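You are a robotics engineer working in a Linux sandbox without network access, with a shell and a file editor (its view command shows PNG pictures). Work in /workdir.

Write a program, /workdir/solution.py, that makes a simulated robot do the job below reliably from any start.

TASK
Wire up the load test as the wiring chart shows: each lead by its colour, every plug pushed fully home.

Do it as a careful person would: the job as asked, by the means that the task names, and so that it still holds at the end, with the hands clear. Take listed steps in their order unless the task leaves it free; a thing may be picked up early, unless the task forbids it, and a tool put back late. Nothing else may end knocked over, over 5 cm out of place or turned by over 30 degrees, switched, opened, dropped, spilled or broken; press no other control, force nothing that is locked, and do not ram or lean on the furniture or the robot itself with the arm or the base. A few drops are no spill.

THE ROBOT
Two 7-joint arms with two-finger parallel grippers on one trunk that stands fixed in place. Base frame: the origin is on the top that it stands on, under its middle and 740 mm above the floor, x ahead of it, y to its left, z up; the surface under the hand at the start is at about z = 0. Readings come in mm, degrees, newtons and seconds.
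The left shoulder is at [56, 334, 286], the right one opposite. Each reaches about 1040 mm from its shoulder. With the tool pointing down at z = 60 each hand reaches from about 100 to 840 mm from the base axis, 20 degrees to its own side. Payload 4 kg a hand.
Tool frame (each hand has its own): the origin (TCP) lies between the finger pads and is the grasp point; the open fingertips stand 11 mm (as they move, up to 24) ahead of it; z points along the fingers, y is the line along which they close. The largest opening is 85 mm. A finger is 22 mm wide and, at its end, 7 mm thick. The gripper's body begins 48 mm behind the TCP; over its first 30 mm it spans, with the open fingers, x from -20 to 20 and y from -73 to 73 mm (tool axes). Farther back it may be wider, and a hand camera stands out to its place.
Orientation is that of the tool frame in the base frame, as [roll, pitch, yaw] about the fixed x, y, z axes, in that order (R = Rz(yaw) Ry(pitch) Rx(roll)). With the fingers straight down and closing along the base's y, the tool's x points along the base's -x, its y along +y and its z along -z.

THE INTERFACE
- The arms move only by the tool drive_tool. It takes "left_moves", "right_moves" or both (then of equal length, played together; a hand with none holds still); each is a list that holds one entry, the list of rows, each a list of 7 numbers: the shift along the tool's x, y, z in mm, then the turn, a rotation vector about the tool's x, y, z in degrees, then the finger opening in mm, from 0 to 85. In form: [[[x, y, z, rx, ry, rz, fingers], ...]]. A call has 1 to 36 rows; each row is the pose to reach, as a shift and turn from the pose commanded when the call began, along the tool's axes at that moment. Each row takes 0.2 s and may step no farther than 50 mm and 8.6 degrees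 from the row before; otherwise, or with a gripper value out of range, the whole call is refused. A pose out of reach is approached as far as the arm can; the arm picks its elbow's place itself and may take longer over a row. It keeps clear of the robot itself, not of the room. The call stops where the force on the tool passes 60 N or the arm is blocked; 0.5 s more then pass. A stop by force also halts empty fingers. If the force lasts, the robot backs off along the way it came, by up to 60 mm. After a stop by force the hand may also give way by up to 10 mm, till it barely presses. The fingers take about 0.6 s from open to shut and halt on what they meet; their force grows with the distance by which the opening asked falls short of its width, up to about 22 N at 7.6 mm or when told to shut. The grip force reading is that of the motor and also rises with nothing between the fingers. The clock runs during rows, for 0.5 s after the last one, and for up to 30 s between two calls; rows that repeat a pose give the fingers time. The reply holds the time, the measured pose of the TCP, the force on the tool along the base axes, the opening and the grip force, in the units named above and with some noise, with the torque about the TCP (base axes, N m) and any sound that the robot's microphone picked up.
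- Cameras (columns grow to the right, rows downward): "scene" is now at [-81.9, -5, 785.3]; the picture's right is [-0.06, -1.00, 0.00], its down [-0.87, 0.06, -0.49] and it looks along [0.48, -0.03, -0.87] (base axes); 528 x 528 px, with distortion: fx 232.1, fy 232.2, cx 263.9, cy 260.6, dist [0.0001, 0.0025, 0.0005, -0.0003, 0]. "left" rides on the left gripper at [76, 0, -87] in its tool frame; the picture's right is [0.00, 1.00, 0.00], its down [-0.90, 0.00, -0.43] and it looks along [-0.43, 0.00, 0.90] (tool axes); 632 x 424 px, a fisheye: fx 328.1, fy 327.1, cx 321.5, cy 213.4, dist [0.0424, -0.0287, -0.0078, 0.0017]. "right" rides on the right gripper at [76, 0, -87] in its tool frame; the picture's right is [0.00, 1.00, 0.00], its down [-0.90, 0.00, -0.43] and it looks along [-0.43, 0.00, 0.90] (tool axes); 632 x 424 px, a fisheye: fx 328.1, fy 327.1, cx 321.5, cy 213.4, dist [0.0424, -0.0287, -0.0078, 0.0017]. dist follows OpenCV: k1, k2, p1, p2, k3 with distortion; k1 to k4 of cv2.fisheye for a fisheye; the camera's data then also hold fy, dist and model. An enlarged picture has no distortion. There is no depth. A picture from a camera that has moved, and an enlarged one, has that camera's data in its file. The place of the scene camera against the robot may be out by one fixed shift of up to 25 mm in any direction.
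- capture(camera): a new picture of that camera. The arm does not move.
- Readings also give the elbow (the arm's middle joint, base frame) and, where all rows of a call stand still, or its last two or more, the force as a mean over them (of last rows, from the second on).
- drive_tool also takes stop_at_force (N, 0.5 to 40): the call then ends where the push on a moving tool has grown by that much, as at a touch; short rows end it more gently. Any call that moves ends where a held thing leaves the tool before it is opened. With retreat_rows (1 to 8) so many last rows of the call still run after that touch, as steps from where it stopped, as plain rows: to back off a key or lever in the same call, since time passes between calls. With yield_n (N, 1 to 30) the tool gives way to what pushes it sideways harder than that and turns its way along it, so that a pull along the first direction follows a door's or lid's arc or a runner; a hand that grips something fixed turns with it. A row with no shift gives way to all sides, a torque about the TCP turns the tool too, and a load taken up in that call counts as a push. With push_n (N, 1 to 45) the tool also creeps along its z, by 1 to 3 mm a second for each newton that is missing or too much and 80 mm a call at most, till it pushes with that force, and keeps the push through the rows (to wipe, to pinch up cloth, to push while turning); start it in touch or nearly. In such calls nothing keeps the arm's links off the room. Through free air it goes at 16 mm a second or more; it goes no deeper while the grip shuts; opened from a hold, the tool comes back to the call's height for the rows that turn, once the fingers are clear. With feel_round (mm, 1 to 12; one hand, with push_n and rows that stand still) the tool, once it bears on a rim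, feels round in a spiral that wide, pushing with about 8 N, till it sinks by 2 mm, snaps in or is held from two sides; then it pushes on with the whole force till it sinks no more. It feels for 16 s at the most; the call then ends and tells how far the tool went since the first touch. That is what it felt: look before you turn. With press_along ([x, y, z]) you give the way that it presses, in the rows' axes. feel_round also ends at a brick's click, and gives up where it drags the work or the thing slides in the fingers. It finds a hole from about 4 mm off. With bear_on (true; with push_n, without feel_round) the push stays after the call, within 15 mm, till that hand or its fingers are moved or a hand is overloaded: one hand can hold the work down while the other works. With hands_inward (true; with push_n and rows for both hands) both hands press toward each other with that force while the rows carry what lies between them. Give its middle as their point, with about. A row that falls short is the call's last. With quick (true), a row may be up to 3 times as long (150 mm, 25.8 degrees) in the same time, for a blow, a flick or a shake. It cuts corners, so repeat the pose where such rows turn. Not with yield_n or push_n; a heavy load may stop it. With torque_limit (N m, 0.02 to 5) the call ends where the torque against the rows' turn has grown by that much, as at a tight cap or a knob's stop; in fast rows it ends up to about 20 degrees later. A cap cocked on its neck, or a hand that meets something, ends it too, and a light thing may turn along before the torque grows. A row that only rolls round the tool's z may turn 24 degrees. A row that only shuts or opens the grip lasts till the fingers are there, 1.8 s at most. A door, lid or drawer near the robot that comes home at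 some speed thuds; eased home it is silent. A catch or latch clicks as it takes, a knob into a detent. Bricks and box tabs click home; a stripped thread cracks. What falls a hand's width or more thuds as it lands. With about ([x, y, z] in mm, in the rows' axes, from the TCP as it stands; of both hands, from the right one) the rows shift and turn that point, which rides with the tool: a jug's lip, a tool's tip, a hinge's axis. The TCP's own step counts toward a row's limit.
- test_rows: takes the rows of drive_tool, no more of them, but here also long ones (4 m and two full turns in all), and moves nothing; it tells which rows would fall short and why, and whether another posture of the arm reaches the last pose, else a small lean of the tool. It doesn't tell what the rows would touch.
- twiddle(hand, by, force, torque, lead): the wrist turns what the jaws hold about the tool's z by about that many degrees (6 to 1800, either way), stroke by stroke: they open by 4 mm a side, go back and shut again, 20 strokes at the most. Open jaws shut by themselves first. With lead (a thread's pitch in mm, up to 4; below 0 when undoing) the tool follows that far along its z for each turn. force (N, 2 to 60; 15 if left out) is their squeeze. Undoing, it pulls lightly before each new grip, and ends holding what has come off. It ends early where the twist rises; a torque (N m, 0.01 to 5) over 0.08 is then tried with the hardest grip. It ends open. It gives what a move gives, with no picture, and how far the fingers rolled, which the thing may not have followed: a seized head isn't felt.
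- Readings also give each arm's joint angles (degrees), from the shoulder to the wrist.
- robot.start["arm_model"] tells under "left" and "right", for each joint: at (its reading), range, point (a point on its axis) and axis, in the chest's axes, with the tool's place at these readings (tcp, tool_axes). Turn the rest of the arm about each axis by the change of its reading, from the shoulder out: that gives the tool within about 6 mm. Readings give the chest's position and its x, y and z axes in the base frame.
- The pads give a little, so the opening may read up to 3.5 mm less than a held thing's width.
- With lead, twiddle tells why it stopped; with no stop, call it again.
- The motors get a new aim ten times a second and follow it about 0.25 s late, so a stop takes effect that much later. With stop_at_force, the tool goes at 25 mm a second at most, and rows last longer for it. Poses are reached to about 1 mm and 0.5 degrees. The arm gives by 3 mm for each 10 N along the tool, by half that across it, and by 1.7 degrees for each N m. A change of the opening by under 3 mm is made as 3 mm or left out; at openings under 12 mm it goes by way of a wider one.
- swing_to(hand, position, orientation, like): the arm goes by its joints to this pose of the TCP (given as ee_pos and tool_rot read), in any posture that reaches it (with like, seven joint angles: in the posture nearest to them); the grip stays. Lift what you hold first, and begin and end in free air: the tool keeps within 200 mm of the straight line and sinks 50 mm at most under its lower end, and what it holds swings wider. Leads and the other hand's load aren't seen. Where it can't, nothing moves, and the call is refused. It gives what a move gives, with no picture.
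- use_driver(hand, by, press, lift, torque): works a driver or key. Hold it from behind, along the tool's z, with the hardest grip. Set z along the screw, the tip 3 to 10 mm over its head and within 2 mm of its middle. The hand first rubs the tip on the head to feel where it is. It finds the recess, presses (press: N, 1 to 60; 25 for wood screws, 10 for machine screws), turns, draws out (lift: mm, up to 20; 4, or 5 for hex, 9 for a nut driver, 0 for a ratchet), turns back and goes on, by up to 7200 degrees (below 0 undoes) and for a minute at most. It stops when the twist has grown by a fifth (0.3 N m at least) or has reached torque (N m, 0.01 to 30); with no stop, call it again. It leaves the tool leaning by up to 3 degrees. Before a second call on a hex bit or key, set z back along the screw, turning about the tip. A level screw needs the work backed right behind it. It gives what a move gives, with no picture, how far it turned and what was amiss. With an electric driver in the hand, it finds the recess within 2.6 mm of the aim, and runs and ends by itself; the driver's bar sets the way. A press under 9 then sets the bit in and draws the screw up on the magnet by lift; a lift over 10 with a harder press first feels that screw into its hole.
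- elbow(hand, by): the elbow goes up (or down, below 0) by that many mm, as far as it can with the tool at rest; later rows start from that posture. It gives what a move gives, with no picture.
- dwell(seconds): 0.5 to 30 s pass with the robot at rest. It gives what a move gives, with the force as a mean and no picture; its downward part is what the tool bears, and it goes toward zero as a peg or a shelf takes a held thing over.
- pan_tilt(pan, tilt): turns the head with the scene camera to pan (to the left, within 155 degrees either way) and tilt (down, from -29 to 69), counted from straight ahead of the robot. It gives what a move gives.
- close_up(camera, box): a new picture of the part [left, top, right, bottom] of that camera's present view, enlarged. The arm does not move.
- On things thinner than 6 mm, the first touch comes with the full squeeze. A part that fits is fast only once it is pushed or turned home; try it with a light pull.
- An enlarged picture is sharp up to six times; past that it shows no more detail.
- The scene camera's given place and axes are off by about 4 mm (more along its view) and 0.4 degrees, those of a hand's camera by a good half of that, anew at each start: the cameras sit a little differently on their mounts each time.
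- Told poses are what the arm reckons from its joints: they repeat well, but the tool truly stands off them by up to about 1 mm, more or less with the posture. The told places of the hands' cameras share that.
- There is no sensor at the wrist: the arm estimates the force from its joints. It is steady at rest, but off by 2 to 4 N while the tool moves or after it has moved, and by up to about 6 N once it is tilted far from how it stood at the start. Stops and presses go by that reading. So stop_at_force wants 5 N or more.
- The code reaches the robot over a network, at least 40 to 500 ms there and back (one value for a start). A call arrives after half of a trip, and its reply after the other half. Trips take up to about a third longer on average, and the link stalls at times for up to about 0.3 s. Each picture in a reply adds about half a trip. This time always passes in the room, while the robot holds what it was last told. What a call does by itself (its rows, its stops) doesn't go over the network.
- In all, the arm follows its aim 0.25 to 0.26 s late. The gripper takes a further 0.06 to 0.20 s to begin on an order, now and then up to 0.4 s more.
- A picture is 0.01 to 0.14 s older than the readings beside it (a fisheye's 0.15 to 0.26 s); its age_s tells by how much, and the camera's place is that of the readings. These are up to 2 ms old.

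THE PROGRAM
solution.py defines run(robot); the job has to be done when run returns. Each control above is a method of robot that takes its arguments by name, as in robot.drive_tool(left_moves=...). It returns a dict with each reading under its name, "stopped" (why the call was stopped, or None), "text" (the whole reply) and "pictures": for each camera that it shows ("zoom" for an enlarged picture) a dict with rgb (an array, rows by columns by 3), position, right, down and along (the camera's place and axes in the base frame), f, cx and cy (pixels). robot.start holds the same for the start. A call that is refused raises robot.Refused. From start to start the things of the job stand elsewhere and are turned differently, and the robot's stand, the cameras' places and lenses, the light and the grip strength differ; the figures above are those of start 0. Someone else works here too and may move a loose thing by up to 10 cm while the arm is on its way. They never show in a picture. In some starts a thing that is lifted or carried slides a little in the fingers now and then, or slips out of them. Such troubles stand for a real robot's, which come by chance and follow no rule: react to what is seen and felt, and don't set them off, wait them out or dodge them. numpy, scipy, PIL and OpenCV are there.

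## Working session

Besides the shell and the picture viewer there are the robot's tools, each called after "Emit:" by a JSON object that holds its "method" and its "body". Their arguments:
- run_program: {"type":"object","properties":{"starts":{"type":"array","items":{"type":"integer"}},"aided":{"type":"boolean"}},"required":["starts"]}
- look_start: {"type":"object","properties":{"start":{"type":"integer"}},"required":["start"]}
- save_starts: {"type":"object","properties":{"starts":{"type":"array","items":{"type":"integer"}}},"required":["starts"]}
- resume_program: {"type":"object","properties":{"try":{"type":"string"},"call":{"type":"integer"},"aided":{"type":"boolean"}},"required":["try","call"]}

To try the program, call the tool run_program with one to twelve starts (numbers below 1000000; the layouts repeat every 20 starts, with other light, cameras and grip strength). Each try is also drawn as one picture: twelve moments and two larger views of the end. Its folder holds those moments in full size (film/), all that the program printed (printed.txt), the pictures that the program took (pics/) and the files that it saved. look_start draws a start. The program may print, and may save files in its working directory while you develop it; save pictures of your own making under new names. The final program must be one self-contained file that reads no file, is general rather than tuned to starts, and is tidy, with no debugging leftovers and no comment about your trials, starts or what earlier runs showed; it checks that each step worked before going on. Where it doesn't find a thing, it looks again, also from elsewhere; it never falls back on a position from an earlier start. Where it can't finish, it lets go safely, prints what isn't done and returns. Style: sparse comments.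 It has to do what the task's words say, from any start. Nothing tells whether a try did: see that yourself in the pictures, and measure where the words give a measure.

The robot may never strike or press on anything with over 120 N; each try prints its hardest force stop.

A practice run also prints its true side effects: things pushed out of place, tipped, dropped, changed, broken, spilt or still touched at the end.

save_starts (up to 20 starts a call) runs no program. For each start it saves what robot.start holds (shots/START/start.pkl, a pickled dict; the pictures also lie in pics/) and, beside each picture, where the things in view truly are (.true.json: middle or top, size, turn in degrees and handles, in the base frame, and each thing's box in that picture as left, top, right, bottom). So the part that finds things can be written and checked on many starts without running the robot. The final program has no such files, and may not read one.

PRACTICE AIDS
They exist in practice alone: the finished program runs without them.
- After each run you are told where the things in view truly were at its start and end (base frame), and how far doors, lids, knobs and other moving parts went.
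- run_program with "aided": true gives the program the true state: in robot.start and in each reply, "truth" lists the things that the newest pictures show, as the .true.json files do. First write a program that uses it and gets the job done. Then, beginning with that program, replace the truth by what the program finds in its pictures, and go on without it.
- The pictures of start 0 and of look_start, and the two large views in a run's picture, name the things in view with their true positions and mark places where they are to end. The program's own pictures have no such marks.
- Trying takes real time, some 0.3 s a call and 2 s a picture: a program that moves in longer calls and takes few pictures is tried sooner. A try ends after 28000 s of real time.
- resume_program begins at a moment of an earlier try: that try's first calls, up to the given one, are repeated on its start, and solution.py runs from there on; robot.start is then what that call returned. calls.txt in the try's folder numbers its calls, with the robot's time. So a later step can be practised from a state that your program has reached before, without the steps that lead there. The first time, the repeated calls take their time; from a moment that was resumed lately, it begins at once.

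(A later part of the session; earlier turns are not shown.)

```bash
cd /workdir; ls; ls dev; ls runs | tail -20; wc -l dev/sol.py; sed -n 1,420p dev/sol.py
```

```text
dev
pics
runs
shots
solution.py
start0
__pycache__
brief.py
cat.py
dbg.py
ed.py
exp1.py
exp2.py
exp3.py
exp4.py
load.py
m0.png
m1.png
m2.png
m3.png
mont.py
sol.py
sol_v1.py
sol_v2.py
sol_v3.py
sol_v4.py
t1.py
t10.py
t11.py
t12.py
t13.py
t14.py
t15.py
t16.py
t17.py
t18.py
t19.py
t2.py
t20.py
t21.py
t3.py
t4.py
t5.py
t6.py
t7.py
t8.py
t9.py
util.py
v.png
w.png
019_start107
019_start108
019_start109
019_start114
019_start117
019_start118
019_start119
020_start101
021_start121
021_start122
021_start123
021_start124
021_start129
021_start130
021_start131
021_start132
021_start133
021_start135
021_start136
021_start137
1343 dev/sol.py
"""Wires the load test as its chart shows: each lead by its colour, every plug pushed home."""
from collections import Counter, namedtuple
from contextlib import suppress
from functools import partial
from itertools import product

import cv2
import numpy as np
from scipy.ndimage import grey_closing
from scipy.optimize import minimize
from scipy.spatial.transform import Rotation

X, Y, Z = np.eye(3)

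# Sizes in mm. A plug's own axes: x toward the pin, origin in the middle of its body.
BODY, SIDE, TIP, RELIEF = 14.0, 6.0, 30.0, 22.5
SOCKET_Z, LEAD = 36.0, 440.0
Unit = namedtuple("Unit", "name sockets width height")
UNITS = (Unit("supply", (0, 1), 135, 116), Unit("board", (2, 3, 4, 5), 190, 90),
         Unit("ammeter", (6, 7), 130, 101), Unit("load", (8, 9), 150, 111))
TINTS = {"red": (1, .34, .31), "yellow": (1, .82, .22), "green": (.45, 1, .59), "blue": (.39, .55, 1)}
COLOURS = (*TINTS, "black")


def unit(v):
    return v / np.linalg.norm(v, axis=-1, keepdims=True)


def wrap(angle):
    return (angle + 180) % 360 - 180


def ramp(v, low, high):
    return np.clip((v - low) / (high - low), 0, 1)


def flat(heading):
    a = np.radians(heading)
    return np.stack([np.cos(a), np.sin(a), 0 * a], -1)


def attitude(heading, pitch=0, roll=0):
    """Axes of something that points along heading, is rolled about that line and pitched up."""
    angles = np.stack(np.broadcast_arrays(-np.asarray(pitch), roll, heading), -1)
    return Rotation.from_euler("yxz", angles, degrees=True).as_matrix()


def disc(radius):
    return cv2.getStructuringElement(cv2.MORPH_ELLIPSE, (2 * radius + 1,) * 2)


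# ---------------------------------------------------------------- pictures

class View:
    def __init__(self, picture, shift=0):
        self.picture = picture
        self.rgb = picture["rgb"].astype(np.float32)
        self.position = np.array(picture["position"], float) + shift
        self.axes = np.array([picture[k] for k in ("right", "down", "along")], float)

    def project(self, points):
        p = self.picture
        local = (np.asarray(points) - self.position) @ self.axes.T
        plane = local[..., :2] / np.maximum(local[..., 2:], 1)
        if p.get("model") == "fisheye":
            radius = np.linalg.norm(plane, axis=-1, keepdims=True) + 1e-9
            angle = np.arctan(radius)
            plane = plane / radius * angle * np.polyval([*p["dist"][::-1], 1], angle ** 2)
        return plane * p["f"] + (p["cx"], p["cy"])

    def sample(self, grid):
        """The colours at a grid of places, below zero where they are out of view."""
        pixels = self.project(grid).astype(np.float32)
        rgb = cv2.remap(self.rgb, pixels, None, cv2.INTER_LINEAR, borderMode=cv2.BORDER_REPLICATE)
        rgb[((pixels < 0) | (pixels > np.array(self.rgb.shape[1::-1]) - 1)).any(-1)] = -1
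        return rgb

    def slide(self, point, axis, level):
        """Where the line of sight through point meets the plane axis = level."""
        ray = point - self.position
        return self.position + ray * (level - self.position @ axis) / (ray @ axis)


def grid(origin, rows, row_steps, columns, column_steps):
    return origin + np.multiply.outer(row_steps, rows)[:, None] + np.multiply.outer(column_steps, columns)


def read(image, places):
    """Values of an image at (row, column) places."""
    cells = np.clip(np.rint(places).astype(int), 0, np.array(image.shape) - 1)
    return image[cells[..., 0], cells[..., 1]]


def peaks(score, floor, apart):
    top = cv2.dilate(score, np.ones((2 * apart + 1,) * 2, np.uint8))
    found = []
    for cell in sorted(np.argwhere((score >= top) & (score > floor)), key=lambda c: -score[tuple(c)]):
        if all(np.abs(cell - other).max() > apart for other in found):
            found.append(cell)
    return found


def chroma(rgb):
    log = np.log(np.maximum(rgb, 0) + .03)
    return log - log.mean(-1, keepdims=True)


def white_of(rgb):
    """The colour of the plain grey that fills most of the picture."""
    seen = rgb[rgb[..., 0] >= 0]
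    plain = seen[(np.ptp(seen, axis=1) < .35 * seen.max(1)) & (seen.max(1) > np.percentile(seen.max(1), 40))]
    return np.median(plain if len(plain) else seen, axis=0)


def depth_of(rgb, colour):
    tint = chroma(np.array(TINTS[colour]))
    return chroma(rgb) @ tint / (tint @ tint)


def likeness(rgb, colour, around=1.0, floor=.2):
    """0 to 1 for each pixel. rgb is divided by white; black is judged against the brightness around."""
    c = chroma(rgb)
    if colour == "black":
        dark = ramp(rgb.max(-1) / around, .62, .36) * ramp(np.linalg.norm(c, axis=-1), .4, .25)
        return np.float32(dark * (rgb[..., 0] >= 0))
    hue = unit(c + 1e-6) @ unit(chroma(np.array(TINTS[colour])))
    return np.float32(ramp(depth_of(rgb, colour), floor, .6 + floor * .7) * ramp(hue, .86, .93))


def foreign(rgb, colour, among=COLOURS):
    """The share of these pixels that belongs to a lead of another colour."""
    return np.max([likeness(rgb, other, .5) for other in among if other != colour], 0).mean()


def surroundings(rgb, width):
    light = cv2.blur(np.float32(rgb.max(-1)), (3, 3))
    return np.maximum(cv2.morphologyEx(light, cv2.MORPH_CLOSE, np.ones((width, width), np.uint8)), .05)


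# ---------------------------------------------------------------- chart and sockets

def read_chart(view, middle):
    """The colour of the line under each of the ten terminals, from left to right."""
    votes = Counter()
    for slope in (0, -.03, .03, -.06, .06):
        rgb = view.sample(grid(middle + 150 * X, Z, np.arange(60, 300., 1.5), -Y + slope * Z, np.arange(-330, 330., .7)))
        rgb /= white_of(rgb)
        around = surroundings(rgb, 25)
        maps = np.array([likeness(rgb, colour, around) for colour in COLOURS])
        kinds = np.where(maps.max(0) > .4, maps.argmax(0), -1)
        for row in kinds:
            edges = np.flatnonzero(np.diff(np.r_[0, row >= 0, 0]))
            lines = [np.bincount(row[a:b]).argmax() for a, b in zip(edges[::2], edges[1::2]) if 3 <= b - a <= 14]
            for first in range(len(lines) - 9):
                ten = lines[first:first + 10]
                if all(ten.count(k) == 2 for k in range(len(COLOURS))):
                    votes[tuple(COLOURS[k] for k in ten)] += 1
    (best, count), (_, other) = (votes.most_common(2) + [(None, 0)] * 2)[:2]
    return best if count >= 6 and count > 3 * other else None


def ring_match(image, step, bands):
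    """Weighted means over the circular bands (inner, outer, weight) about each pixel."""
    reach = int(max(band[1] for band in bands) / step) + 1
    radius = np.hypot(*np.mgrid[-reach:reach + 1, -reach:reach + 1]) * step
    kernel = 0
    for inner, outer, weight in bands:
        band = ramp(radius, inner - step / 2, inner + step / 2) * ramp(radius, outer + step / 2, outer - step / 2)
        kernel = kernel + weight * band / band.sum()
    return cv2.filter2D(np.float32(image), -1, np.float32(kernel), borderType=cv2.BORDER_REPLICATE)


def ring_scores(view, places, step):
    """How well a red and a black socket ring fit at each place of an upright grid."""
    rgb = view.sample(places)
    unseen = ring_match(rgb[..., 0] < 0, step, [(-1, 10, 1)]) > .02
    c = chroma(rgb / 100)
    red = ramp(c[..., 0] - c[..., 1:].max(-1), .15, .6)
    pale = np.log(np.maximum(rgb.max(-1), 0) + 5) + np.linalg.norm(c, axis=-1)
    scores = (ring_match(red, step, [(4.2, 8, 1), (9.3, 12, -1), (-1, 2.5, -.3)]),
              ring_match(pale, step, [(4.2, 8, -1.3), (9.3, 11.5, 1), (2.3, 3.5, .3)]))
    return [np.where(unseen, 0, score) for score in scores]


def find_pairs(views, faces):
    """Socket pairs (red, then black on its right) on upright faces near the given x, best first."""
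    step, found = .5, []
    for view, face in product(views, faces):
        foot = face * X + SOCKET_Z * Z
        span = np.arange(-600, 600, step)
        span = span[view.sample(grid(foot, Z, [0], Y, span))[0, :, 0] >= 0]
        if len(span) < 200:
            continue
        places = grid(foot, Z, np.arange(-50, 50, step), Y, span)
        red, black = ring_scores(view, places, step)
        for row, column in peaks(red, .3, 20):
            if abs(places[row, column, 2] - SOCKET_Z) > 32:
                continue
            top, left = row - 10, max(column - 112, 0)
            window = black[top:row + 11, left:max(column - 70, 1)]
            cell = np.add(np.unravel_index(window.argmax(), window.shape), (top, left))
            pair = np.array([view.slide(places[tuple(c)], Z, SOCKET_Z) for c in ((row, column), cell)])
            if window.max() > .05 and 38 < np.linalg.norm(pair[0] - pair[1]) < 54:
                found.append((red[row, column] + min(window.max(), .5), pair))
    pairs = []
    for score, pair in sorted(found, key=lambda f: -f[0]):
        if score > .7 and all(np.linalg.norm(pair[:, None] - other, axis=-1).min() > 25 for other in pairs):
            pairs.append(pair)
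    return pairs


# ---------------------------------------------------------------- plugs

Plug = namedtuple("Plug", "colour at heading score")


class Table:
    """The table from above, a pixel to the millimetre, as one likeness map for each colour."""

    def __init__(self, views, low, high):
        self.low = np.array(low, float)
        self.places = grid(np.r_[low, SIDE], X, np.arange(high[0] - low[0]), Y, np.arange(high[1] - low[1]))
        rgb = np.full(self.places.shape, -1, np.float32)
        for view in views:
            rgb = np.where(rgb < 0, view.sample(self.places), rgb)
        self.views, self.white = views, white_of(rgb)
        self.rgb = rgb / self.white
        around = surroundings(self.rgb, 31)
        self.maps = {colour: likeness(self.rgb, colour, around) for colour in COLOURS}

    def blank(self, mask):
        for image in self.maps.values():
            image[mask] = 0

    def under(self, image, points):
        return read(image, points[..., :2] - self.low)

    def bulky(self):
        """Where there is something thicker than a cord."""
        return np.any([cv2.morphologyEx(np.uint8(m > .4), cv2.MORPH_OPEN, disc(4)) for m in self.maps.values()], 0)

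    def on_cord(self, plug):
        """Whether a long thin line leaves the plug's back."""
        thin = np.any([m > .3 for m in self.maps.values()], 0) & ~cv2.dilate(np.uint8(self.bulky()), disc(1)).astype(bool)
        _, labels, stats, _ = cv2.connectedComponentsWithStats(cv2.dilate(np.uint8(thin), disc(2)))
        behind = self.under(labels, plug.at + np.array(list(product(range(-36, -23, 3), (-3, 0, 3), (0,))))
                            @ attitude(plug.heading).T)
        return any(label and np.hypot(*stats[label, 2:4]) > 130 for label in behind)

    def plugs(self, colour):
        """Places that look like a plug with a cord, best first."""
        image = cv2.GaussianBlur(self.maps[colour], (0, 0), .7)
        headings, ahead, aside = np.array(list(product(range(0, 360, 6), range(-12, 13, 2), (-2, 0, 2)))).T
        along, across = flat(headings)[:, :2], flat(headings + 90)[:, :2]
        found = []
        for cell in peaks(cv2.GaussianBlur(image, (0, 0), 4), .5, 8):
            middles = cell + ahead[:, None] * along + aside[:, None] * across

            def mean(xs, ys):
                x, y = np.array(list(product(xs, ys))).T[:, :, None, None]
                return read(image, middles + x * along + y * across).mean(0)

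            body = range(-12, 13, 3)
            tail = np.max([mean((-30, -33, -36), (y,)) for y in range(-6, 7, 2)], axis=0)
            score = (mean(body, (-4, -2, 2, 4)) + .3 * mean((-17, -20, -23), (0,)) + .3 * tail
                     - np.maximum(mean(body, (-9,)), mean(body, (9,))) - .5 * mean((-23, -27, -31), (-7, 7))
                     - .5 * mean((19, 23), (-4, 4)) - .5 * mean((22, 28, 34), (0,))) / 1.6
            best = score.argmax()
            found.append(Plug(colour, np.r_[middles[best] + self.low, SIDE], float(headings[best]), score[best]))
        plugs = []
        for plug in sorted(found, key=lambda p: -p.score):
            if plug.score > .45 and all(np.linalg.norm(plug.at - other.at) > 13 for other in plugs):
                plugs.append(plug)
        return plugs


def plug_parts():
    corners = np.array(list(product((-1, 1), repeat=3)))
    body = np.vstack([corners * (np.array([BODY, SIDE, SIDE]) - 1 + axis) for axis in (X, Y, Z, np.full(3, .58))])
    rim = flat(np.arange(0, 360, 20.))[:, [2, 0, 1]]
    return body, np.vstack([rim * 4.8 - BODY * X, rim * 3 - RELIEF * X])


PLUG_PARTS = plug_parts()


def silhouette(view, parts):
    mask = np.zeros(view.rgb.shape[:2], np.uint8)
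    for part in parts:
        cv2.fillConvexPoly(mask, cv2.convexHull(np.int32(16 * view.project(part))), 255, cv2.LINE_8, 4)
    return mask


def outline(view, at, axes):
    return silhouette(view, [at + part @ axes.T for part in PLUG_PARTS])


def fit_outline(view, evidence, place, steps, start=0, spread=np.inf):
    """The changes, fed to place(), at which the plug's outline covers most evidence; and how well it does."""
    area = np.count_nonzero(outline(view, *place(np.zeros(len(steps)))))

    def cover(change):
        mask = outline(view, *place(change))
        return cv2.mean(evidence, mask)[0] * cv2.countNonZero(mask) / max(area, 1)

    change = np.zeros(len(steps)) + start
    for size in (1, -.5):
        simplex = np.vstack([change, change + size * np.diag(steps)])
        change = minimize(lambda c: .002 * np.sum((c / spread) ** 2) - cover(c), change, method="Nelder-Mead",
                          options=dict(initial_simplex=simplex, xatol=.03, fatol=1e-4)).x
    return change, cover(change)


# ---------------------------------------------------------------- arms
# A pose is (x, y, z, heading, tilt, roll). At zero angles the fingers point down, the camera is on the near side.

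DOWN = np.diag([-1., 1, -1])
FINGERTIP = 24.0
SHOULDER, UPPER_ARM, FOREARM, HAND = np.array([60., 330, 285]), 420.8, 314.4, 309.6
ELBOW_OUT = 460  # a wall may stand beside the bench
# Both arms' columns, the parked arm's upper arm and the head's mast, as seen by the left arm.
TRUNK = (((60, 330, 0), (60, 330, 285), 50), ((60, -330, 0), (60, -330, 285), 50),
         ((60, -330, 285), (-26, -357, 696), 50), ((0, 0, 0), (-80, 0, 785), 40))


def pose_at(point, heading, tilt, roll=0):
    return np.r_[point, heading, tilt, roll]


def moved(pose, shift):
    return pose + np.r_[shift, 0, 0, 0]


def raised(pose, by):
    """The pose drawn back along the fingers."""
    return moved(pose, by * attitude(*pose[3:])[:, 2])


def above(pose, height):
    return np.r_[pose[:2], max(pose[2], height), pose[3:]]


def between(poses, shift, turn):
    """Poses in even steps along a chain of poses, without the first."""
    legs = []
    for a, b in zip(poses, poses[1:]):
        count = int(max(np.linalg.norm(b[:3] - a[:3]) / shift, np.linalg.norm(b[3:] - a[3:]) / turn)) + 1
        legs.append(np.linspace(a, b, count + 1)[1:])
    return np.vstack(legs)


def posture(side, poses, swing):
    """Joint angles and elbow places (mirrored to the left arm), with the elbow swung out by so many degrees."""
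    def angle(a, b, axis):
        return np.degrees(np.arctan2((np.cross(a, b) * axis).sum(-1), (a * b).sum(-1)))

    poses = np.atleast_2d(poses) * (1, side, 1, side, 1, side)
    axes = attitude(*poses[:, 3:].T)
    fingers, jaws = -axes[:, :, 2], axes[:, :, 1]
    span = poses[:, :3] - HAND * fingers - SHOULDER
    length, line = np.linalg.norm(span, axis=1, keepdims=True), unit(span)
    up = unit(Z - line * line[:, 2:])
    ahead = (UPPER_ARM ** 2 - FOREARM ** 2 + length ** 2) / (2 * length)
    out = np.cos(np.radians(swing)) * up + np.sin(np.radians(swing)) * np.cross(up, line)
    elbow = ahead * line + np.sqrt(np.maximum(UPPER_ARM ** 2 - ahead ** 2, 1)) * out
    upper, fore = unit(elbow), unit(span - elbow)
    second, fourth, sixth = unit(np.cross(Z, upper)), unit(np.cross(upper, fore)), unit(np.cross(fore, fingers))
    joints = np.stack([-np.degrees(np.arctan2(upper[:, 1], upper[:, 0])), angle(Z, upper, second),
                       angle(second, fourth, upper), angle(upper, fore, fourth), angle(fourth, sixth, fore),
                       angle(fore, fingers, sixth), wrap(angle(sixth, jaws, fingers) + 180)], -1)
    return joints, elbow + SHOULDER


def distance_to(points, a, b):
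    a, b = np.array(a, float), np.array(b, float)
    along = np.clip((points - a) @ (b - a) / ((b - a) @ (b - a)), 0, 1)
    return np.linalg.norm(points - a - along[..., None] * (b - a), axis=-1)


def ease(side, poses):
    """What there is to spare, in degrees or mm, before a joint's limit or the robot's own body."""
    poses, spare = np.atleast_2d(poses), []
    for swing in (0, 15):
        joints, elbow = posture(side, poses, swing)
        spare += [142 - joints[:, 3], joints[:, 3] - 32, 114 - joints[:, 5], joints[:, 5] - 12,
                  166 - abs(joints[:, 6]), ELBOW_OUT - elbow[:, 1]]
    for offset, radius in (((-76, 0, 87), 42), ((0, 0, 80), 70), ((0, 0, 200), 65), ((0, 0, HAND), 72)):
        points = (poses[:, :3] + attitude(*poses[:, 3:].T) @ offset) * (1, side, 1)
        spare += [distance_to(points, a, b) - radius - girth for a, b, girth in TRUNK]
    return np.min(spare)


def finger_offset(view, pose, gap):
    """How far a hand's camera sits from its told place, from the edges of the open fingers against a pale ground."""
    axes, scan, normals, offsets = attitude(*pose[3:]), np.arange(-9, 9, .1), [], []
    for side in (-1, 1):
        for edge, along, inward, half in (((11, side * gap / 2, 10), Z, side * Y, 1),
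                                          ((-11, side * (gap / 2 + 3.5), -7.3), Y, Z, 8)):
            edge, along, inward = pose[:3] + axes @ edge, axes @ along, axes @ inward
            light = view.sample(grid(edge, along, np.linspace(-half, half, 17), inward, scan)).mean(-1)
            light = grey_closing(np.percentile(light, 15, axis=0), 35, mode="nearest")
            pale, dark = light[:10].mean(), light.min()
            if pale < 1.5 * dark + 5:
                return np.full(3, np.nan)
            seen = edge + inward * scan[np.argmax(light < .7 * pale + .3 * dark)]
            normals.append(unit(np.cross(seen - view.position, along)))
            offsets.append(normals[-1] @ (edge - view.position))
    return np.linalg.lstsq(np.array(normals), offsets, rcond=None)[0] @ axes


class Arm:
    def __init__(self, cell, name):
        self.cell, self.name = cell, name
        self.side = 1 if name == "left" else -1
        self.heading, self.opening, self.parked = 0., 30., False
        self.picture = cell.state["pictures"][name]
        here, view = self.pose(), View(self.picture)
        self.lens_at = (view.position - here[:3]) @ attitude(*here[3:])
        self.lens_axes = view.axes @ attitude(*here[3:])
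        self.lens_offset = np.zeros(3)
```

```bash
cd /workdir; sed -n 420,880p dev/sol.py
```

```text
        self.lens_offset = np.zeros(3)

    def reading(self, name):
        return np.array(self.cell.state[f"{self.name}_{name}"], float)

    def pose(self):
        axes = Rotation.from_euler("xyz", self.reading("tool_rot"), degrees=True).as_matrix() @ DOWN
        pitch, roll, heading = Rotation.from_matrix(axes).as_euler("yxz", degrees=True)
        return pose_at(self.reading("ee_pos"), self.heading + wrap(heading - self.heading), -pitch, roll)

    def holding(self):
        return 9.5 < self.reading("finger_gap") < 13.5

    def drive(self, rows, **options):
        self.parked = False
        rows = [[float(v) for v in row] for row in rows]
        return self.cell.call("drive_tool", **{f"{self.name}_moves": [rows]}, **options)

    def glide(self, *targets, step=35, **options):
        """Straight lines through the targets. True if the hand got there."""
        path = between([self.pose(), *targets], step, 6.5)
        path = np.vstack([path, path[-1:]])
        for part in np.array_split(path, len(path) // 30 + 1):
            here = self.pose()
            axes = attitude(*here[3:]) @ DOWN
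            turns = Rotation.from_matrix(axes.T @ attitude(*part[:, 3:].T) @ DOWN).as_rotvec(degrees=True)
            reply = self.drive(np.c_[(part[:, :3] - here[:3]) @ axes, turns, np.full(len(part), self.opening)], **options)
            nearest = min(part[::-1], key=lambda pose: np.linalg.norm(pose[:3] - self.reading("ee_pos")))
            self.heading = nearest[3]
            if reply["stopped"] or np.linalg.norm(part[-1, :3] - self.reading("ee_pos")) > 10:
                return False
        return True

    def press(self, shift, force):
        """Moves by shift or till that force is met. The arm is springy, so what strain is left is taken back."""
        aim = moved(self.pose(), shift)
        self.glide(aim, step=max(2, np.linalg.norm(shift) / 26), stop_at_force=force)
        if not self.cell.state["stopped"] and np.linalg.norm((aim - self.pose())[:3]) > 2:
            self.glide(2 * self.pose() - aim, step=10)

    def bear(self, way, force, turns=((0, 0, 0),) * 5, about=None, **options):
        """Keeps pushing along way while the hand makes these turns about a point."""
        here = self.pose()
        axes = attitude(*here[3:]) @ DOWN
        if about is not None:
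            options["about"] = ((about - here[:3]) @ axes).tolist()
        rows = [(0, 0, 0, *(turn @ axes), self.opening) for turn in turns]
        self.drive(rows, push_n=force, press_along=(way @ axes).tolist(), **options)

    def fingers(self, *openings):
        self.opening = openings[-1]
        self.drive([[0] * 6 + [opening] for opening in openings for _ in range(2)])

    def swing(self, pose):
        joints = posture(self.side, pose, 5)[0][0]
        if abs(joints[0]) > 100:
            joints[:3] = wrap(joints[0] + 180), -joints[1], wrap(joints[2] + 180)
        angles = Rotation.from_matrix(attitude(*pose[3:]) @ DOWN).as_euler("xyz", degrees=True)
        try:
            self.cell.call("swing_to", hand=self.name, position=pose[:3].tolist(), orientation=angles.tolist(),
                           like=joints.tolist())
        except self.cell.robot.Refused as why:
            note("swing refused", why)  #dbg
            return False
        self.heading, self.parked = pose[3], False
        return np.linalg.norm(self.pose()[:3] - pose[:3]) < 10

    def reach(self, pose):
        """Swings to a pose in free air, if need be by way of the middle of the bench."""
        return self.swing(pose) or self.swing(np.r_[300, pose[1] / 3, 330, pose[3:]]) and self.glide(pose)

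    def let_go(self):
        self.fingers(24)
        self.park()

    def park(self):
        if self.parked:
            return
        here = self.pose()
        if here[2] < 190:
            self.glide(raised(here, 50), above(raised(here, 50), 200))
        rest = pose_at((420, 395 * self.side, 492), 25 * self.side, 30)
        if not self.swing(rest):
            self.glide(above(self.pose(), 400))
            self.swing(rest)
        self.parked = True

    def look(self, points):
        here = self.pose()
        axes = attitude(*here[3:])
        right, down, along = self.lens_axes @ axes.T
        lens = dict(self.picture, position=here[:3] + axes @ self.lens_at, right=right, down=down, along=along)
        return self.cell.close_up(self.name, View(lens, axes @ self.lens_offset), points, axes @ self.lens_offset)

    def calibrate(self):
        """Measures how the camera sits on its mount, by the hand's own fingers."""
        self.fingers(85, 85)
        for turn in ((0, 0, 0), (20, -25, 0), (-30, -15, 0)):
            if any(turn):
                self.glide(self.pose() + np.r_[0, 0, 0, turn])
            here = self.pose()
            axes, gap = attitude(*here[3:]), self.reading("finger_gap")
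            view = self.look(here[:3] + box(np.zeros(3), 14, 52, 16) @ axes.T)
            offset = finger_offset(view, here, gap)
            view.position += axes @ np.nan_to_num(offset)
            rest = finger_offset(view, here, gap)
            note("lens", self.name, offset, rest)  #dbg
            if np.linalg.norm(offset) < 10 and np.linalg.norm(rest) < .4:
                self.lens_offset = offset + rest
                break
        self.fingers(30)


def box(middle, *half):
    return middle + np.array(list(product((-1, 1), repeat=3))) * half


# ---------------------------------------------------------------- choosing a grip

class Grip(namedtuple("Grip", "skew tilt back clear")):
    """How the hand stands to a plug: turned, tilted, set back, and how high its tips stay."""

    @property
    def opening(self):
        return 23 + .35 * abs(self.skew)

    @property
    def cost(self):
        return 1.5 * (self.skew / 35) ** 2 + (self.tilt - 11) / 25 + .8 * (self.clear > 3) + .5 * (self.back > 5)

    def pose(self, plug):
        heading = plug.heading + self.skew
        axes = attitude(heading, self.tilt)
        tip = plug.at - self.back * flat(heading) + axes[:, 2] * (self.clear + 11 * axes[2, 0] - SIDE) / axes[2, 2]
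        return pose_at(tip + FINGERTIP * axes[:, 2], heading, self.tilt)

    def points(self):
        """Points on the hand's outside, and on the area that its tips sweep, in the axes of a plug at the origin."""
        half, levels = self.opening / 2, np.arange(0, 131, 10.)
        steps = (0, 12, 50, 72, 100, 130)
        deep = np.interp(levels, steps, (11, 11, 16, 20, 20, 40))
        wide = np.interp(levels, steps, (half + 7, half + 15, half + 38, 60 + half / 4, 64 + half / 4, 45))
        shell = [(i * d, j * w, z) for z, d, w in zip(levels, deep, wide) for i in (-1, 0, 1) for j in (-1, 1)]
        shell += product((-98, -76, -54), (-24, 0, 24), (95,))
        across = np.linspace(7.5, half + 8, 6)
        tips = list(product(np.linspace(-11, 11, 9), np.r_[across, -across], (0,)))
        way = np.vstack([np.array(shell) + lift * Z for lift in (0, 30, 70)])
        pose = self.pose(Plug(None, SIDE * Z, 0, 0))
        return [pose[:3] + (points - FINGERTIP * Z) @ attitude(*pose[3:]).T for points in (way, np.array(tips))]


GRIPS = [Grip(*g) for g in product(range(-40, 41, 10), (11, 17, 24), (2.5, 6), (.5, 4.2))]
SHELLS, TIPS = (np.array(points) for points in zip(*(grip.points() for grip in GRIPS)))
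PINCH = Grip(0, 0, 0, 0)  # for a cord


class Ground:
    """How high things stand on the table: those not to be touched, and the leads."""

    def __init__(self, table, cell, plugs):
        self.table, self.fixed = table, {cell.chart[socket] for socket in cell.done}
        x, y = table.places[..., 0], table.places[..., 1]
        hard = np.where((np.hypot(x, y) < 55) | (x < 75) & (abs(y) < 30), 125., 0)
        hard[(np.hypot(x, y) < 28) | (np.hypot(x - SHOULDER[0], abs(y) - SHOULDER[1]) < 50)] = 300
        for each in UNITS:
            hard = np.where(cell.footprint(each, table.places), np.maximum(hard, each.height), hard)
        soft = np.zeros(x.shape, np.float32)
        for colour, image in table.maps.items():
            points = table.places[image > .5]
            height = np.full(len(points), 3.8)
            for socket in cell.plugged(colour):
                away = np.linalg.norm(points - cell.sockets[socket], axis=1)
                height = np.maximum(height, 42 * ramp(away, 150, 50))
            points += (cell.eye.position - points) * ((height - SIDE) / cell.eye.position[2])[:, None]
            cells = np.clip(np.rint(points[:, :2] - table.low).astype(int), 0, np.array(x.shape) - 1)
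            np.maximum.at(soft, tuple(cells.T), height)
        for plug in plugs:
            soft[distance_to(table.places, *(plug.at + np.outer((BODY, TIP), flat(plug.heading)))) < 2.5] = 8
        for socket in cell.done:
            hard[np.linalg.norm(table.places - cell.sockets[socket] * (1, 1, 0) + 18 * X, axis=-1) < 19] += 44
        self.soft, self.bulky = soft, table.bulky()
        self.hard = [cv2.dilate(np.float32(hard), disc(margin)) for margin in (3, 9)]
        self.room = cv2.distanceTransform(np.uint8((soft == 0) & (hard == 0)), cv2.DIST_L2, 3)

    def hindrance(self, plug, shells, tips):
        """For each way of setting the hand about this plug, how much else it would meet."""
        under = self.table.under
        local = (self.table.places - plug.at) @ attitude(plug.heading)
        own = (abs(local[..., 0] - 2) < 32) & (abs(local[..., 1]) < 8.5)
        soft = np.where(own, 0, np.maximum(self.soft, 13 * self.bulky))
        shells, tips = (plug.at * (1, 1, 0) + points @ attitude(plug.heading).T for points in (shells, tips))
        hit, near = ((under(hard, shells) > shells[..., 2]).any(-1) for hard in self.hard)
        pressed = np.clip(under(soft, tips) - tips[..., 2], 0, 6).sum(-1)
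        brushed = (under(soft, shells) > shells[..., 2] + 2).sum(-1)
        covered = self.crossed(plug, COLOURS, -BODY)
        return np.where(hit, np.inf, near + 6 * covered + np.minimum(pressed / 6, 8) + .3 * brushed)

    def grips(self, plug):
        """The grips that keep clear of the units, as (cost, grip)."""
        return [(grip.cost + cost, grip) for grip, cost in zip(GRIPS, self.hindrance(plug, SHELLS, TIPS)) if cost < 99]

    def crossed(self, plug, colours, back):
        """Whether another cord runs over the plug, from its front to so far back."""
        strip = grid(plug.at, flat(plug.heading), np.arange(back, BODY), flat(plug.heading + 90), np.arange(-3, 4))
        others = [self.table.maps[colour] for colour in colours if colour != plug.colour]
        return sum((self.table.under(image, strip) > .5).sum() for image in others) > 11

    def way_out(self, side, plug, grip):
        """How far the held plug can be slid ahead over the table."""
        shell = plug.at * (1, 1, 0) + np.vstack([grip.points()[0], box((15, 0, 8), 15, 6, 0)]) @ attitude(plug.heading).T
        for run in range(10, SLIDE + 1, 10):
            shift = run * flat(plug.heading) + SKIM * Z
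            if ((self.table.under(self.hard[0], shell + shift) > shell[:, 2] + SKIM).any()
                    or ease(side, moved(grip.pose(plug), shift)) < 0):
                return run - 10
        return SLIDE

    def cord(self, colour):
        """Places where this lead's cord lies flat and straight, and its heading at each."""
        image = self.table.maps[colour]
        _, labels, stats, _ = cv2.connectedComponentsWithStats(cv2.dilate(np.uint8(image > .4), disc(5)))
        long = np.hypot(stats[:, 2], stats[:, 3])[labels] > 130
        near_bulk = cv2.dilate(np.uint8(self.bulky), disc(12)) > 0
        points = self.table.places[(image > .6) & long & (self.soft < 5) & ~near_bulk][::7]
        headings = np.arange(0, 180, 10.)
        lines = points[:, None, None] + np.multiply.outer(np.arange(-16, 17, 2), flat(headings))
        along = self.table.under(image, lines).mean(1)
        straight = along.max(1) > .7
        return points[straight], headings[along.argmax(1)][straight]


# ---------------------------------------------------------------- the job

Hold = namedtuple("Hold", "at tilt")  # a held plug's middle in the hand's axes, and the tilt that makes it level
Plan = namedtuple("Plan", "cost arm plug grip socket roll slide landing")
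Step = namedtuple("Step", "cost do")
STAND_OFF, HANG, SLIDE, SKIM = 55, 520, 90, 5
RIM = 12.5  # a plug that stops this far short of home stands on the socket's rim
PATIENCE = 30


def hold_of(pose, plug):
    return Hold((plug.at - pose[:3]) @ attitude(*pose[3:]), pose[4])


def carrying(hold, middle, heading, roll=0):
    """The hand's pose that puts the held plug's middle there, level."""
    return pose_at(middle - attitude(heading, hold.tilt, roll) @ hold.at, heading, hold.tilt, roll)


def held(pose, hold):
    return pose[:3] + attitude(*pose[3:]) @ hold.at


def leaning(hold, tilt):
    """The hold with another tilt and the pin's tip in the same place."""
    return Hold(hold.at + TIP * (attitude(0, -hold.tilt) - attitude(0, -tilt))[:, 0], tilt)


def lying_hold(view, pose, hold, colour):
    """Where a gripped plug lies, by its front edge; None if there is none, or another cord is caught with it."""
    axes, level = attitude(*pose[3:]), attitude(0, -hold.tilt)
    along, across, up = (axes @ level).T
    front = held(pose, hold) + (BODY - .4) * along + (SIDE - .4) * up
    ahead, white = np.arange(-20, 20, .25), white_of(view.rgb[:len(view.rgb) // 3])
    rgb = np.maximum(view.sample(grid(front, along, ahead, across, np.r_[-4.5:-2.4:.5, 2.5:4.6:.5])), 0) / white
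    own, log = likeness(rgb, colour, 1.3, .1).mean(1), np.log(rgb + .04)

    def edge(k):
        contrast = np.linalg.norm(log[k + 1:k + 6].mean(0) - log[k - 5:k].mean(0), axis=-1).mean()
        return min(contrast, 1) * own[k - 24:k].mean() * (1 - .7 * own[k:k + 8].mean()) + .05 * contrast

    best = max(range(24, len(ahead) - 8), key=edge)
    top = grid(front + ahead[best] * along, along, np.arange(-28, -2, .5), across, np.arange(-6, 6, .5))
    fingers = grid(pose[:3] - 11 * axes[:, 0], axes[:, 2], np.arange(-12, 30, .5), across, np.r_[-18:-7:.5, 7.5:18.1:.5])
    caught = max(foreign(view.sample(top) / white, colour, TINTS), 2 * foreign(view.sample(fingers) / white, colour, TINTS))
    note("lying", ahead[best], caught, edge(best))  #dbg
    return hold._replace(at=hold.at + ahead[best] * level[:, 0]) if edge(best) > .25 and caught < .08 else None


def carried_hold(view, pose, hold, colour):
    """Where a carried plug sits and how it is pitched, by its outline against the table; or None."""
    axes, level = attitude(*pose[3:]), attitude(0, -hold.tilt)
    rgb = view.rgb / white_of(view.rgb[:len(view.rgb) // 3])
    pads = silhouette(view, [pose[:3] + box((0, y, 0), 11, 10, FINGERTIP) @ axes.T for y in (-15.7, 15.7)]) > 0
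    like = likeness(rgb, "black") * ~pads
    if colour == "black":
        evidence = np.float32(np.where(pads, 0, 3 * like - 2))
    else:
        like = np.maximum(like, likeness(rgb, colour))
        evidence = np.float32(np.where(pads, 1.5 * like - .5, 3 * like - 2))

    def changed(change):
        return Hold(hold.at + level @ (change[0], 0, change[1]), hold.tilt + change[2])

    def place(change):
        return held(pose, changed(change)), axes @ attitude(0, -changed(change).tilt)

    starts = [np.array([.63 * k, .78 * k, pitch]) for k in range(-8, 9) for pitch in range(-24, 25, 6)]
    start = max(starts, key=lambda change: evidence[outline(view, *place(change)) > 0].sum())
    change, cover = fit_outline(view, evidence, place, (1.5, 1.5, 3), start, (.8, .8, 6))
    note("hold", change, cover)  #dbg
    return changed(change) if cover > .3 else None


class Cell:
    def __init__(self, robot):
        self.robot, self.state = robot, robot.start
        self.arms = [Arm(self, "left"), Arm(self, "right")]
        self.shift = np.zeros(3)
        self.eye = self.sockets = self.surveyed = self.row = self.tops = self.chart = self.ground = None
        self.done = set()
        self.setbacks, self.tries = [], Counter()
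        self.snapped = False

    def call(self, name, **arguments):
        self.state = {**self.state, **getattr(self.robot, name)(**arguments)}
        self.snapped |= "snap" in self.state["text"]
        return self.state

    def close_up(self, camera, view, points, shift):
        pixels = view.project(points)
        size = np.array(view.rgb.shape[1::-1])
        half = min(np.ptp(pixels, axis=0).max(), size.min() - 2) / 2
        middle = np.clip((pixels.min(0) + pixels.max(0)) / 2, half, size - half)
        reply = self.call("close_up", camera=camera, box=[int(v) for v in np.r_[middle - half, middle + half]])
        return View(reply["pictures"]["zoom"], shift)

    def overview(self):
        for arm in self.arms:
            arm.park()
        return [self.close_up("scene", self.eye, box((215, y, 20), 215, 240, 20), self.shift) for y in (210, -230)]

    def plugged(self, colour):
        return [socket for socket in self.done if self.chart[socket] == colour]

    def wanting(self, colour):
        return [socket for socket, each in enumerate(self.chart) if each == colour and socket not in self.done]

    def unfinished(self):
        return [colour for colour in COLOURS if self.wanting(colour)]

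    def facing(self, socket):
        """The heading on which a plug goes into this socket."""
        across = self.sockets[socket & ~1] - self.sockets[socket | 1]
        return -np.degrees(np.arctan2(across[0], across[1]))

    def footprint(self, each, points, margin=0):
        local = (points - self.sockets[list(each.sockets)].mean(0)) @ attitude(self.facing(each.sockets[0]))
        return (local[..., 0] > -margin) & (abs(local[..., 1]) < each.width / 2 + margin)

    # ---- getting to know the bench

    def find_sockets(self):
        for tilt, back in ((62, 45), (54, 70), (68, 25)):
            self.call("pan_tilt", pan=0, tilt=tilt)
            self.eye = View(self.call("capture", camera="scene")["pictures"]["scene"], self.shift)
            pairs = find_pairs(self.overview(), np.arange(240, 460, 25.))[:5]
            note("pairs", np.array(pairs)[:, :, :2].reshape(-1, 4))  #dbg
            if len(pairs) == 5:
                self.sockets = np.vstack(sorted(pairs, key=lambda pair: -pair[0, 1]))
                if self.survey(back):
                    return True
        return False

    def survey(self, back):
        """Measures the sockets with the hands' cameras, and from that where the scene camera really is."""
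        seen = {}
        for arm, group in zip(self.arms, (self.sockets[:6], self.sockets[4:])):
            middle = group.mean(0)
            arm.reach(pose_at((middle[0] - back, middle[1], 230), 0, 10))
            view = arm.look(box(middle, 10, np.ptp(group[:, 1]) / 2 + 45, 20))
            arm.park()
            for pair in find_pairs([view], middle[0] + np.arange(-72, 61, 12.)):
                gaps = np.linalg.norm(self.sockets[::2] - pair[0], axis=1)
                if gaps.min() < 50:
                    seen.setdefault(gaps.argmin(), pair)
        if len(seen) < 5:
            return False
        rays = unit(self.sockets - self.eye.position)
        across = np.eye(3) - rays[:, :, None] * rays[:, None]
        self.sockets = np.vstack([seen[k] for k in range(5)])
        eye = np.linalg.lstsq(np.vstack(across), (across @ self.sockets[..., None]).ravel(), rcond=None)[0]
        note("residual", np.linalg.norm(across @ (self.sockets - eye)[..., None], axis=1).max())  #dbg
        if np.linalg.norm(across @ (self.sockets - eye)[..., None], axis=1).max() > 8:
            return False
        self.shift = self.shift + eye - self.eye.position
        self.eye.position = eye
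        self.surveyed, self.row = self.sockets.copy(), np.percentile(self.sockets[:, 0], 80)
        note("sockets", self.shift, len(seen), self.sockets[:, :2].ravel())  #dbg
        return True

    def find_chart(self):
        middle = self.sockets.mean(0) * (1, 1, 0)
        for half in (250, 330, 200):
            view = self.close_up("scene", self.eye, box(middle + (170, 0, 190), 50, half, 110), self.shift)
            self.chart = read_chart(view, middle)
            if self.chart:
                return True
        return False

    def top_views(self):
        """For each unit a point on its top, and a function that gives the view from above about that point."""
        def top(origin, width, turn=0., margin=0):
            rows, columns = (np.arange(-half - margin, half + margin) for half in (48, width // 2 - 3))
            return cv2.blur(view.sample(grid(origin, flat(turn), rows, flat(turn + 90), columns)), (3, 3))

        view = self.close_up("scene", self.eye, box(self.surveyed.mean(0) + (45, 0, 60), 60, 380, 0), self.shift)
        origins = [self.surveyed[list(each.sockets)].mean(0) + (45, 0, each.height - SOCKET_Z) for each in UNITS]
        return [(origin, partial(top, origin, each.width)) for origin, each in zip(origins, UNITS)]

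    def follow_units(self):
        """Finds each unit again by the look of its top, and moves its sockets along."""
        views, margin = self.top_views(), 100
        self.tops = self.tops or [top() for _, top in views]
        for each, known, (origin, top) in zip(UNITS, self.tops, views):
            matches = []
            for turn in sorted(np.arange(-25., 26), key=abs):
                scores = cv2.matchTemplate(top(turn, margin), known, cv2.TM_CCOEFF_NORMED)
                _, score, _, (column, row) = cv2.minMaxLoc(scores)
                matches.append((score, turn, row - margin, column - margin))
                if score > .99 or abs(turn) > 2 + abs(max(matches)[1]) and max(matches)[0] > .9:
                    break
            score, turn, *shift = max(matches)
            if turn or any(shift) or score < .9: note("unit", each.name, score, turn, shift)  #dbg
            if score > .6:
                local = self.surveyed[list(each.sockets)] - origin + (*shift, 0)
                self.sockets[list(each.sockets)] = origin + local @ attitude(turn).T

    def stands_in(self, views, white, socket):
        """Whether a plug of the right colour is seen in this socket."""
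        along, across, _ = attitude(self.facing(socket)).T
        parts = (grid(self.sockets[socket] + SIDE * Z, along, np.arange(-25, -7), across, np.arange(-4, 5)),
                 grid(self.sockets[socket] + 2 * Z, along, np.arange(-36, -28), across, np.arange(-2, 3)))
        like = min(likeness(np.max([view.sample(part) for view in views], 0) / white, self.chart[socket]).mean()
                   for part in parts)
        if (like > .4) != (socket in self.done) or .25 < like < .6: note("check", socket, like)  #dbg
        return like > .4

    def inspect(self, socket):
        """The same, seen from close by and from the side."""
        middle = self.sockets[socket]
        arm = self.arms[int(middle[1] < 0)]
        arm.swing(pose_at(middle + (25, -100 * arm.side, 175), 0, 0))
        view = arm.look(box(middle - 35 * X, 45, 45, 0))
        arm.park()
        note("inspect", socket)  #dbg
        return self.stands_in([view], white_of(view.rgb[:len(view.rgb) // 2]), socket)

    def table_in(self, views, low, high):
        table = Table(views, low, high)
        table.blank(np.any([self.footprint(each, table.places, 3) for each in UNITS], 0))
        return table

    def loose_plugs(self, table):
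        plugs = []
        for colour in self.unfinished():
            ends = [table.views[0].slide(self.sockets[socket] - BODY * X, Z, SIDE) for socket in self.plugged(colour)]
            loose = [plug for plug in table.plugs(colour)[:6]
                     if all(np.linalg.norm(plug.at - end) > 22 for end in ends) and table.on_cord(plug)]
            plugs += loose[:2 - len(ends)]
```

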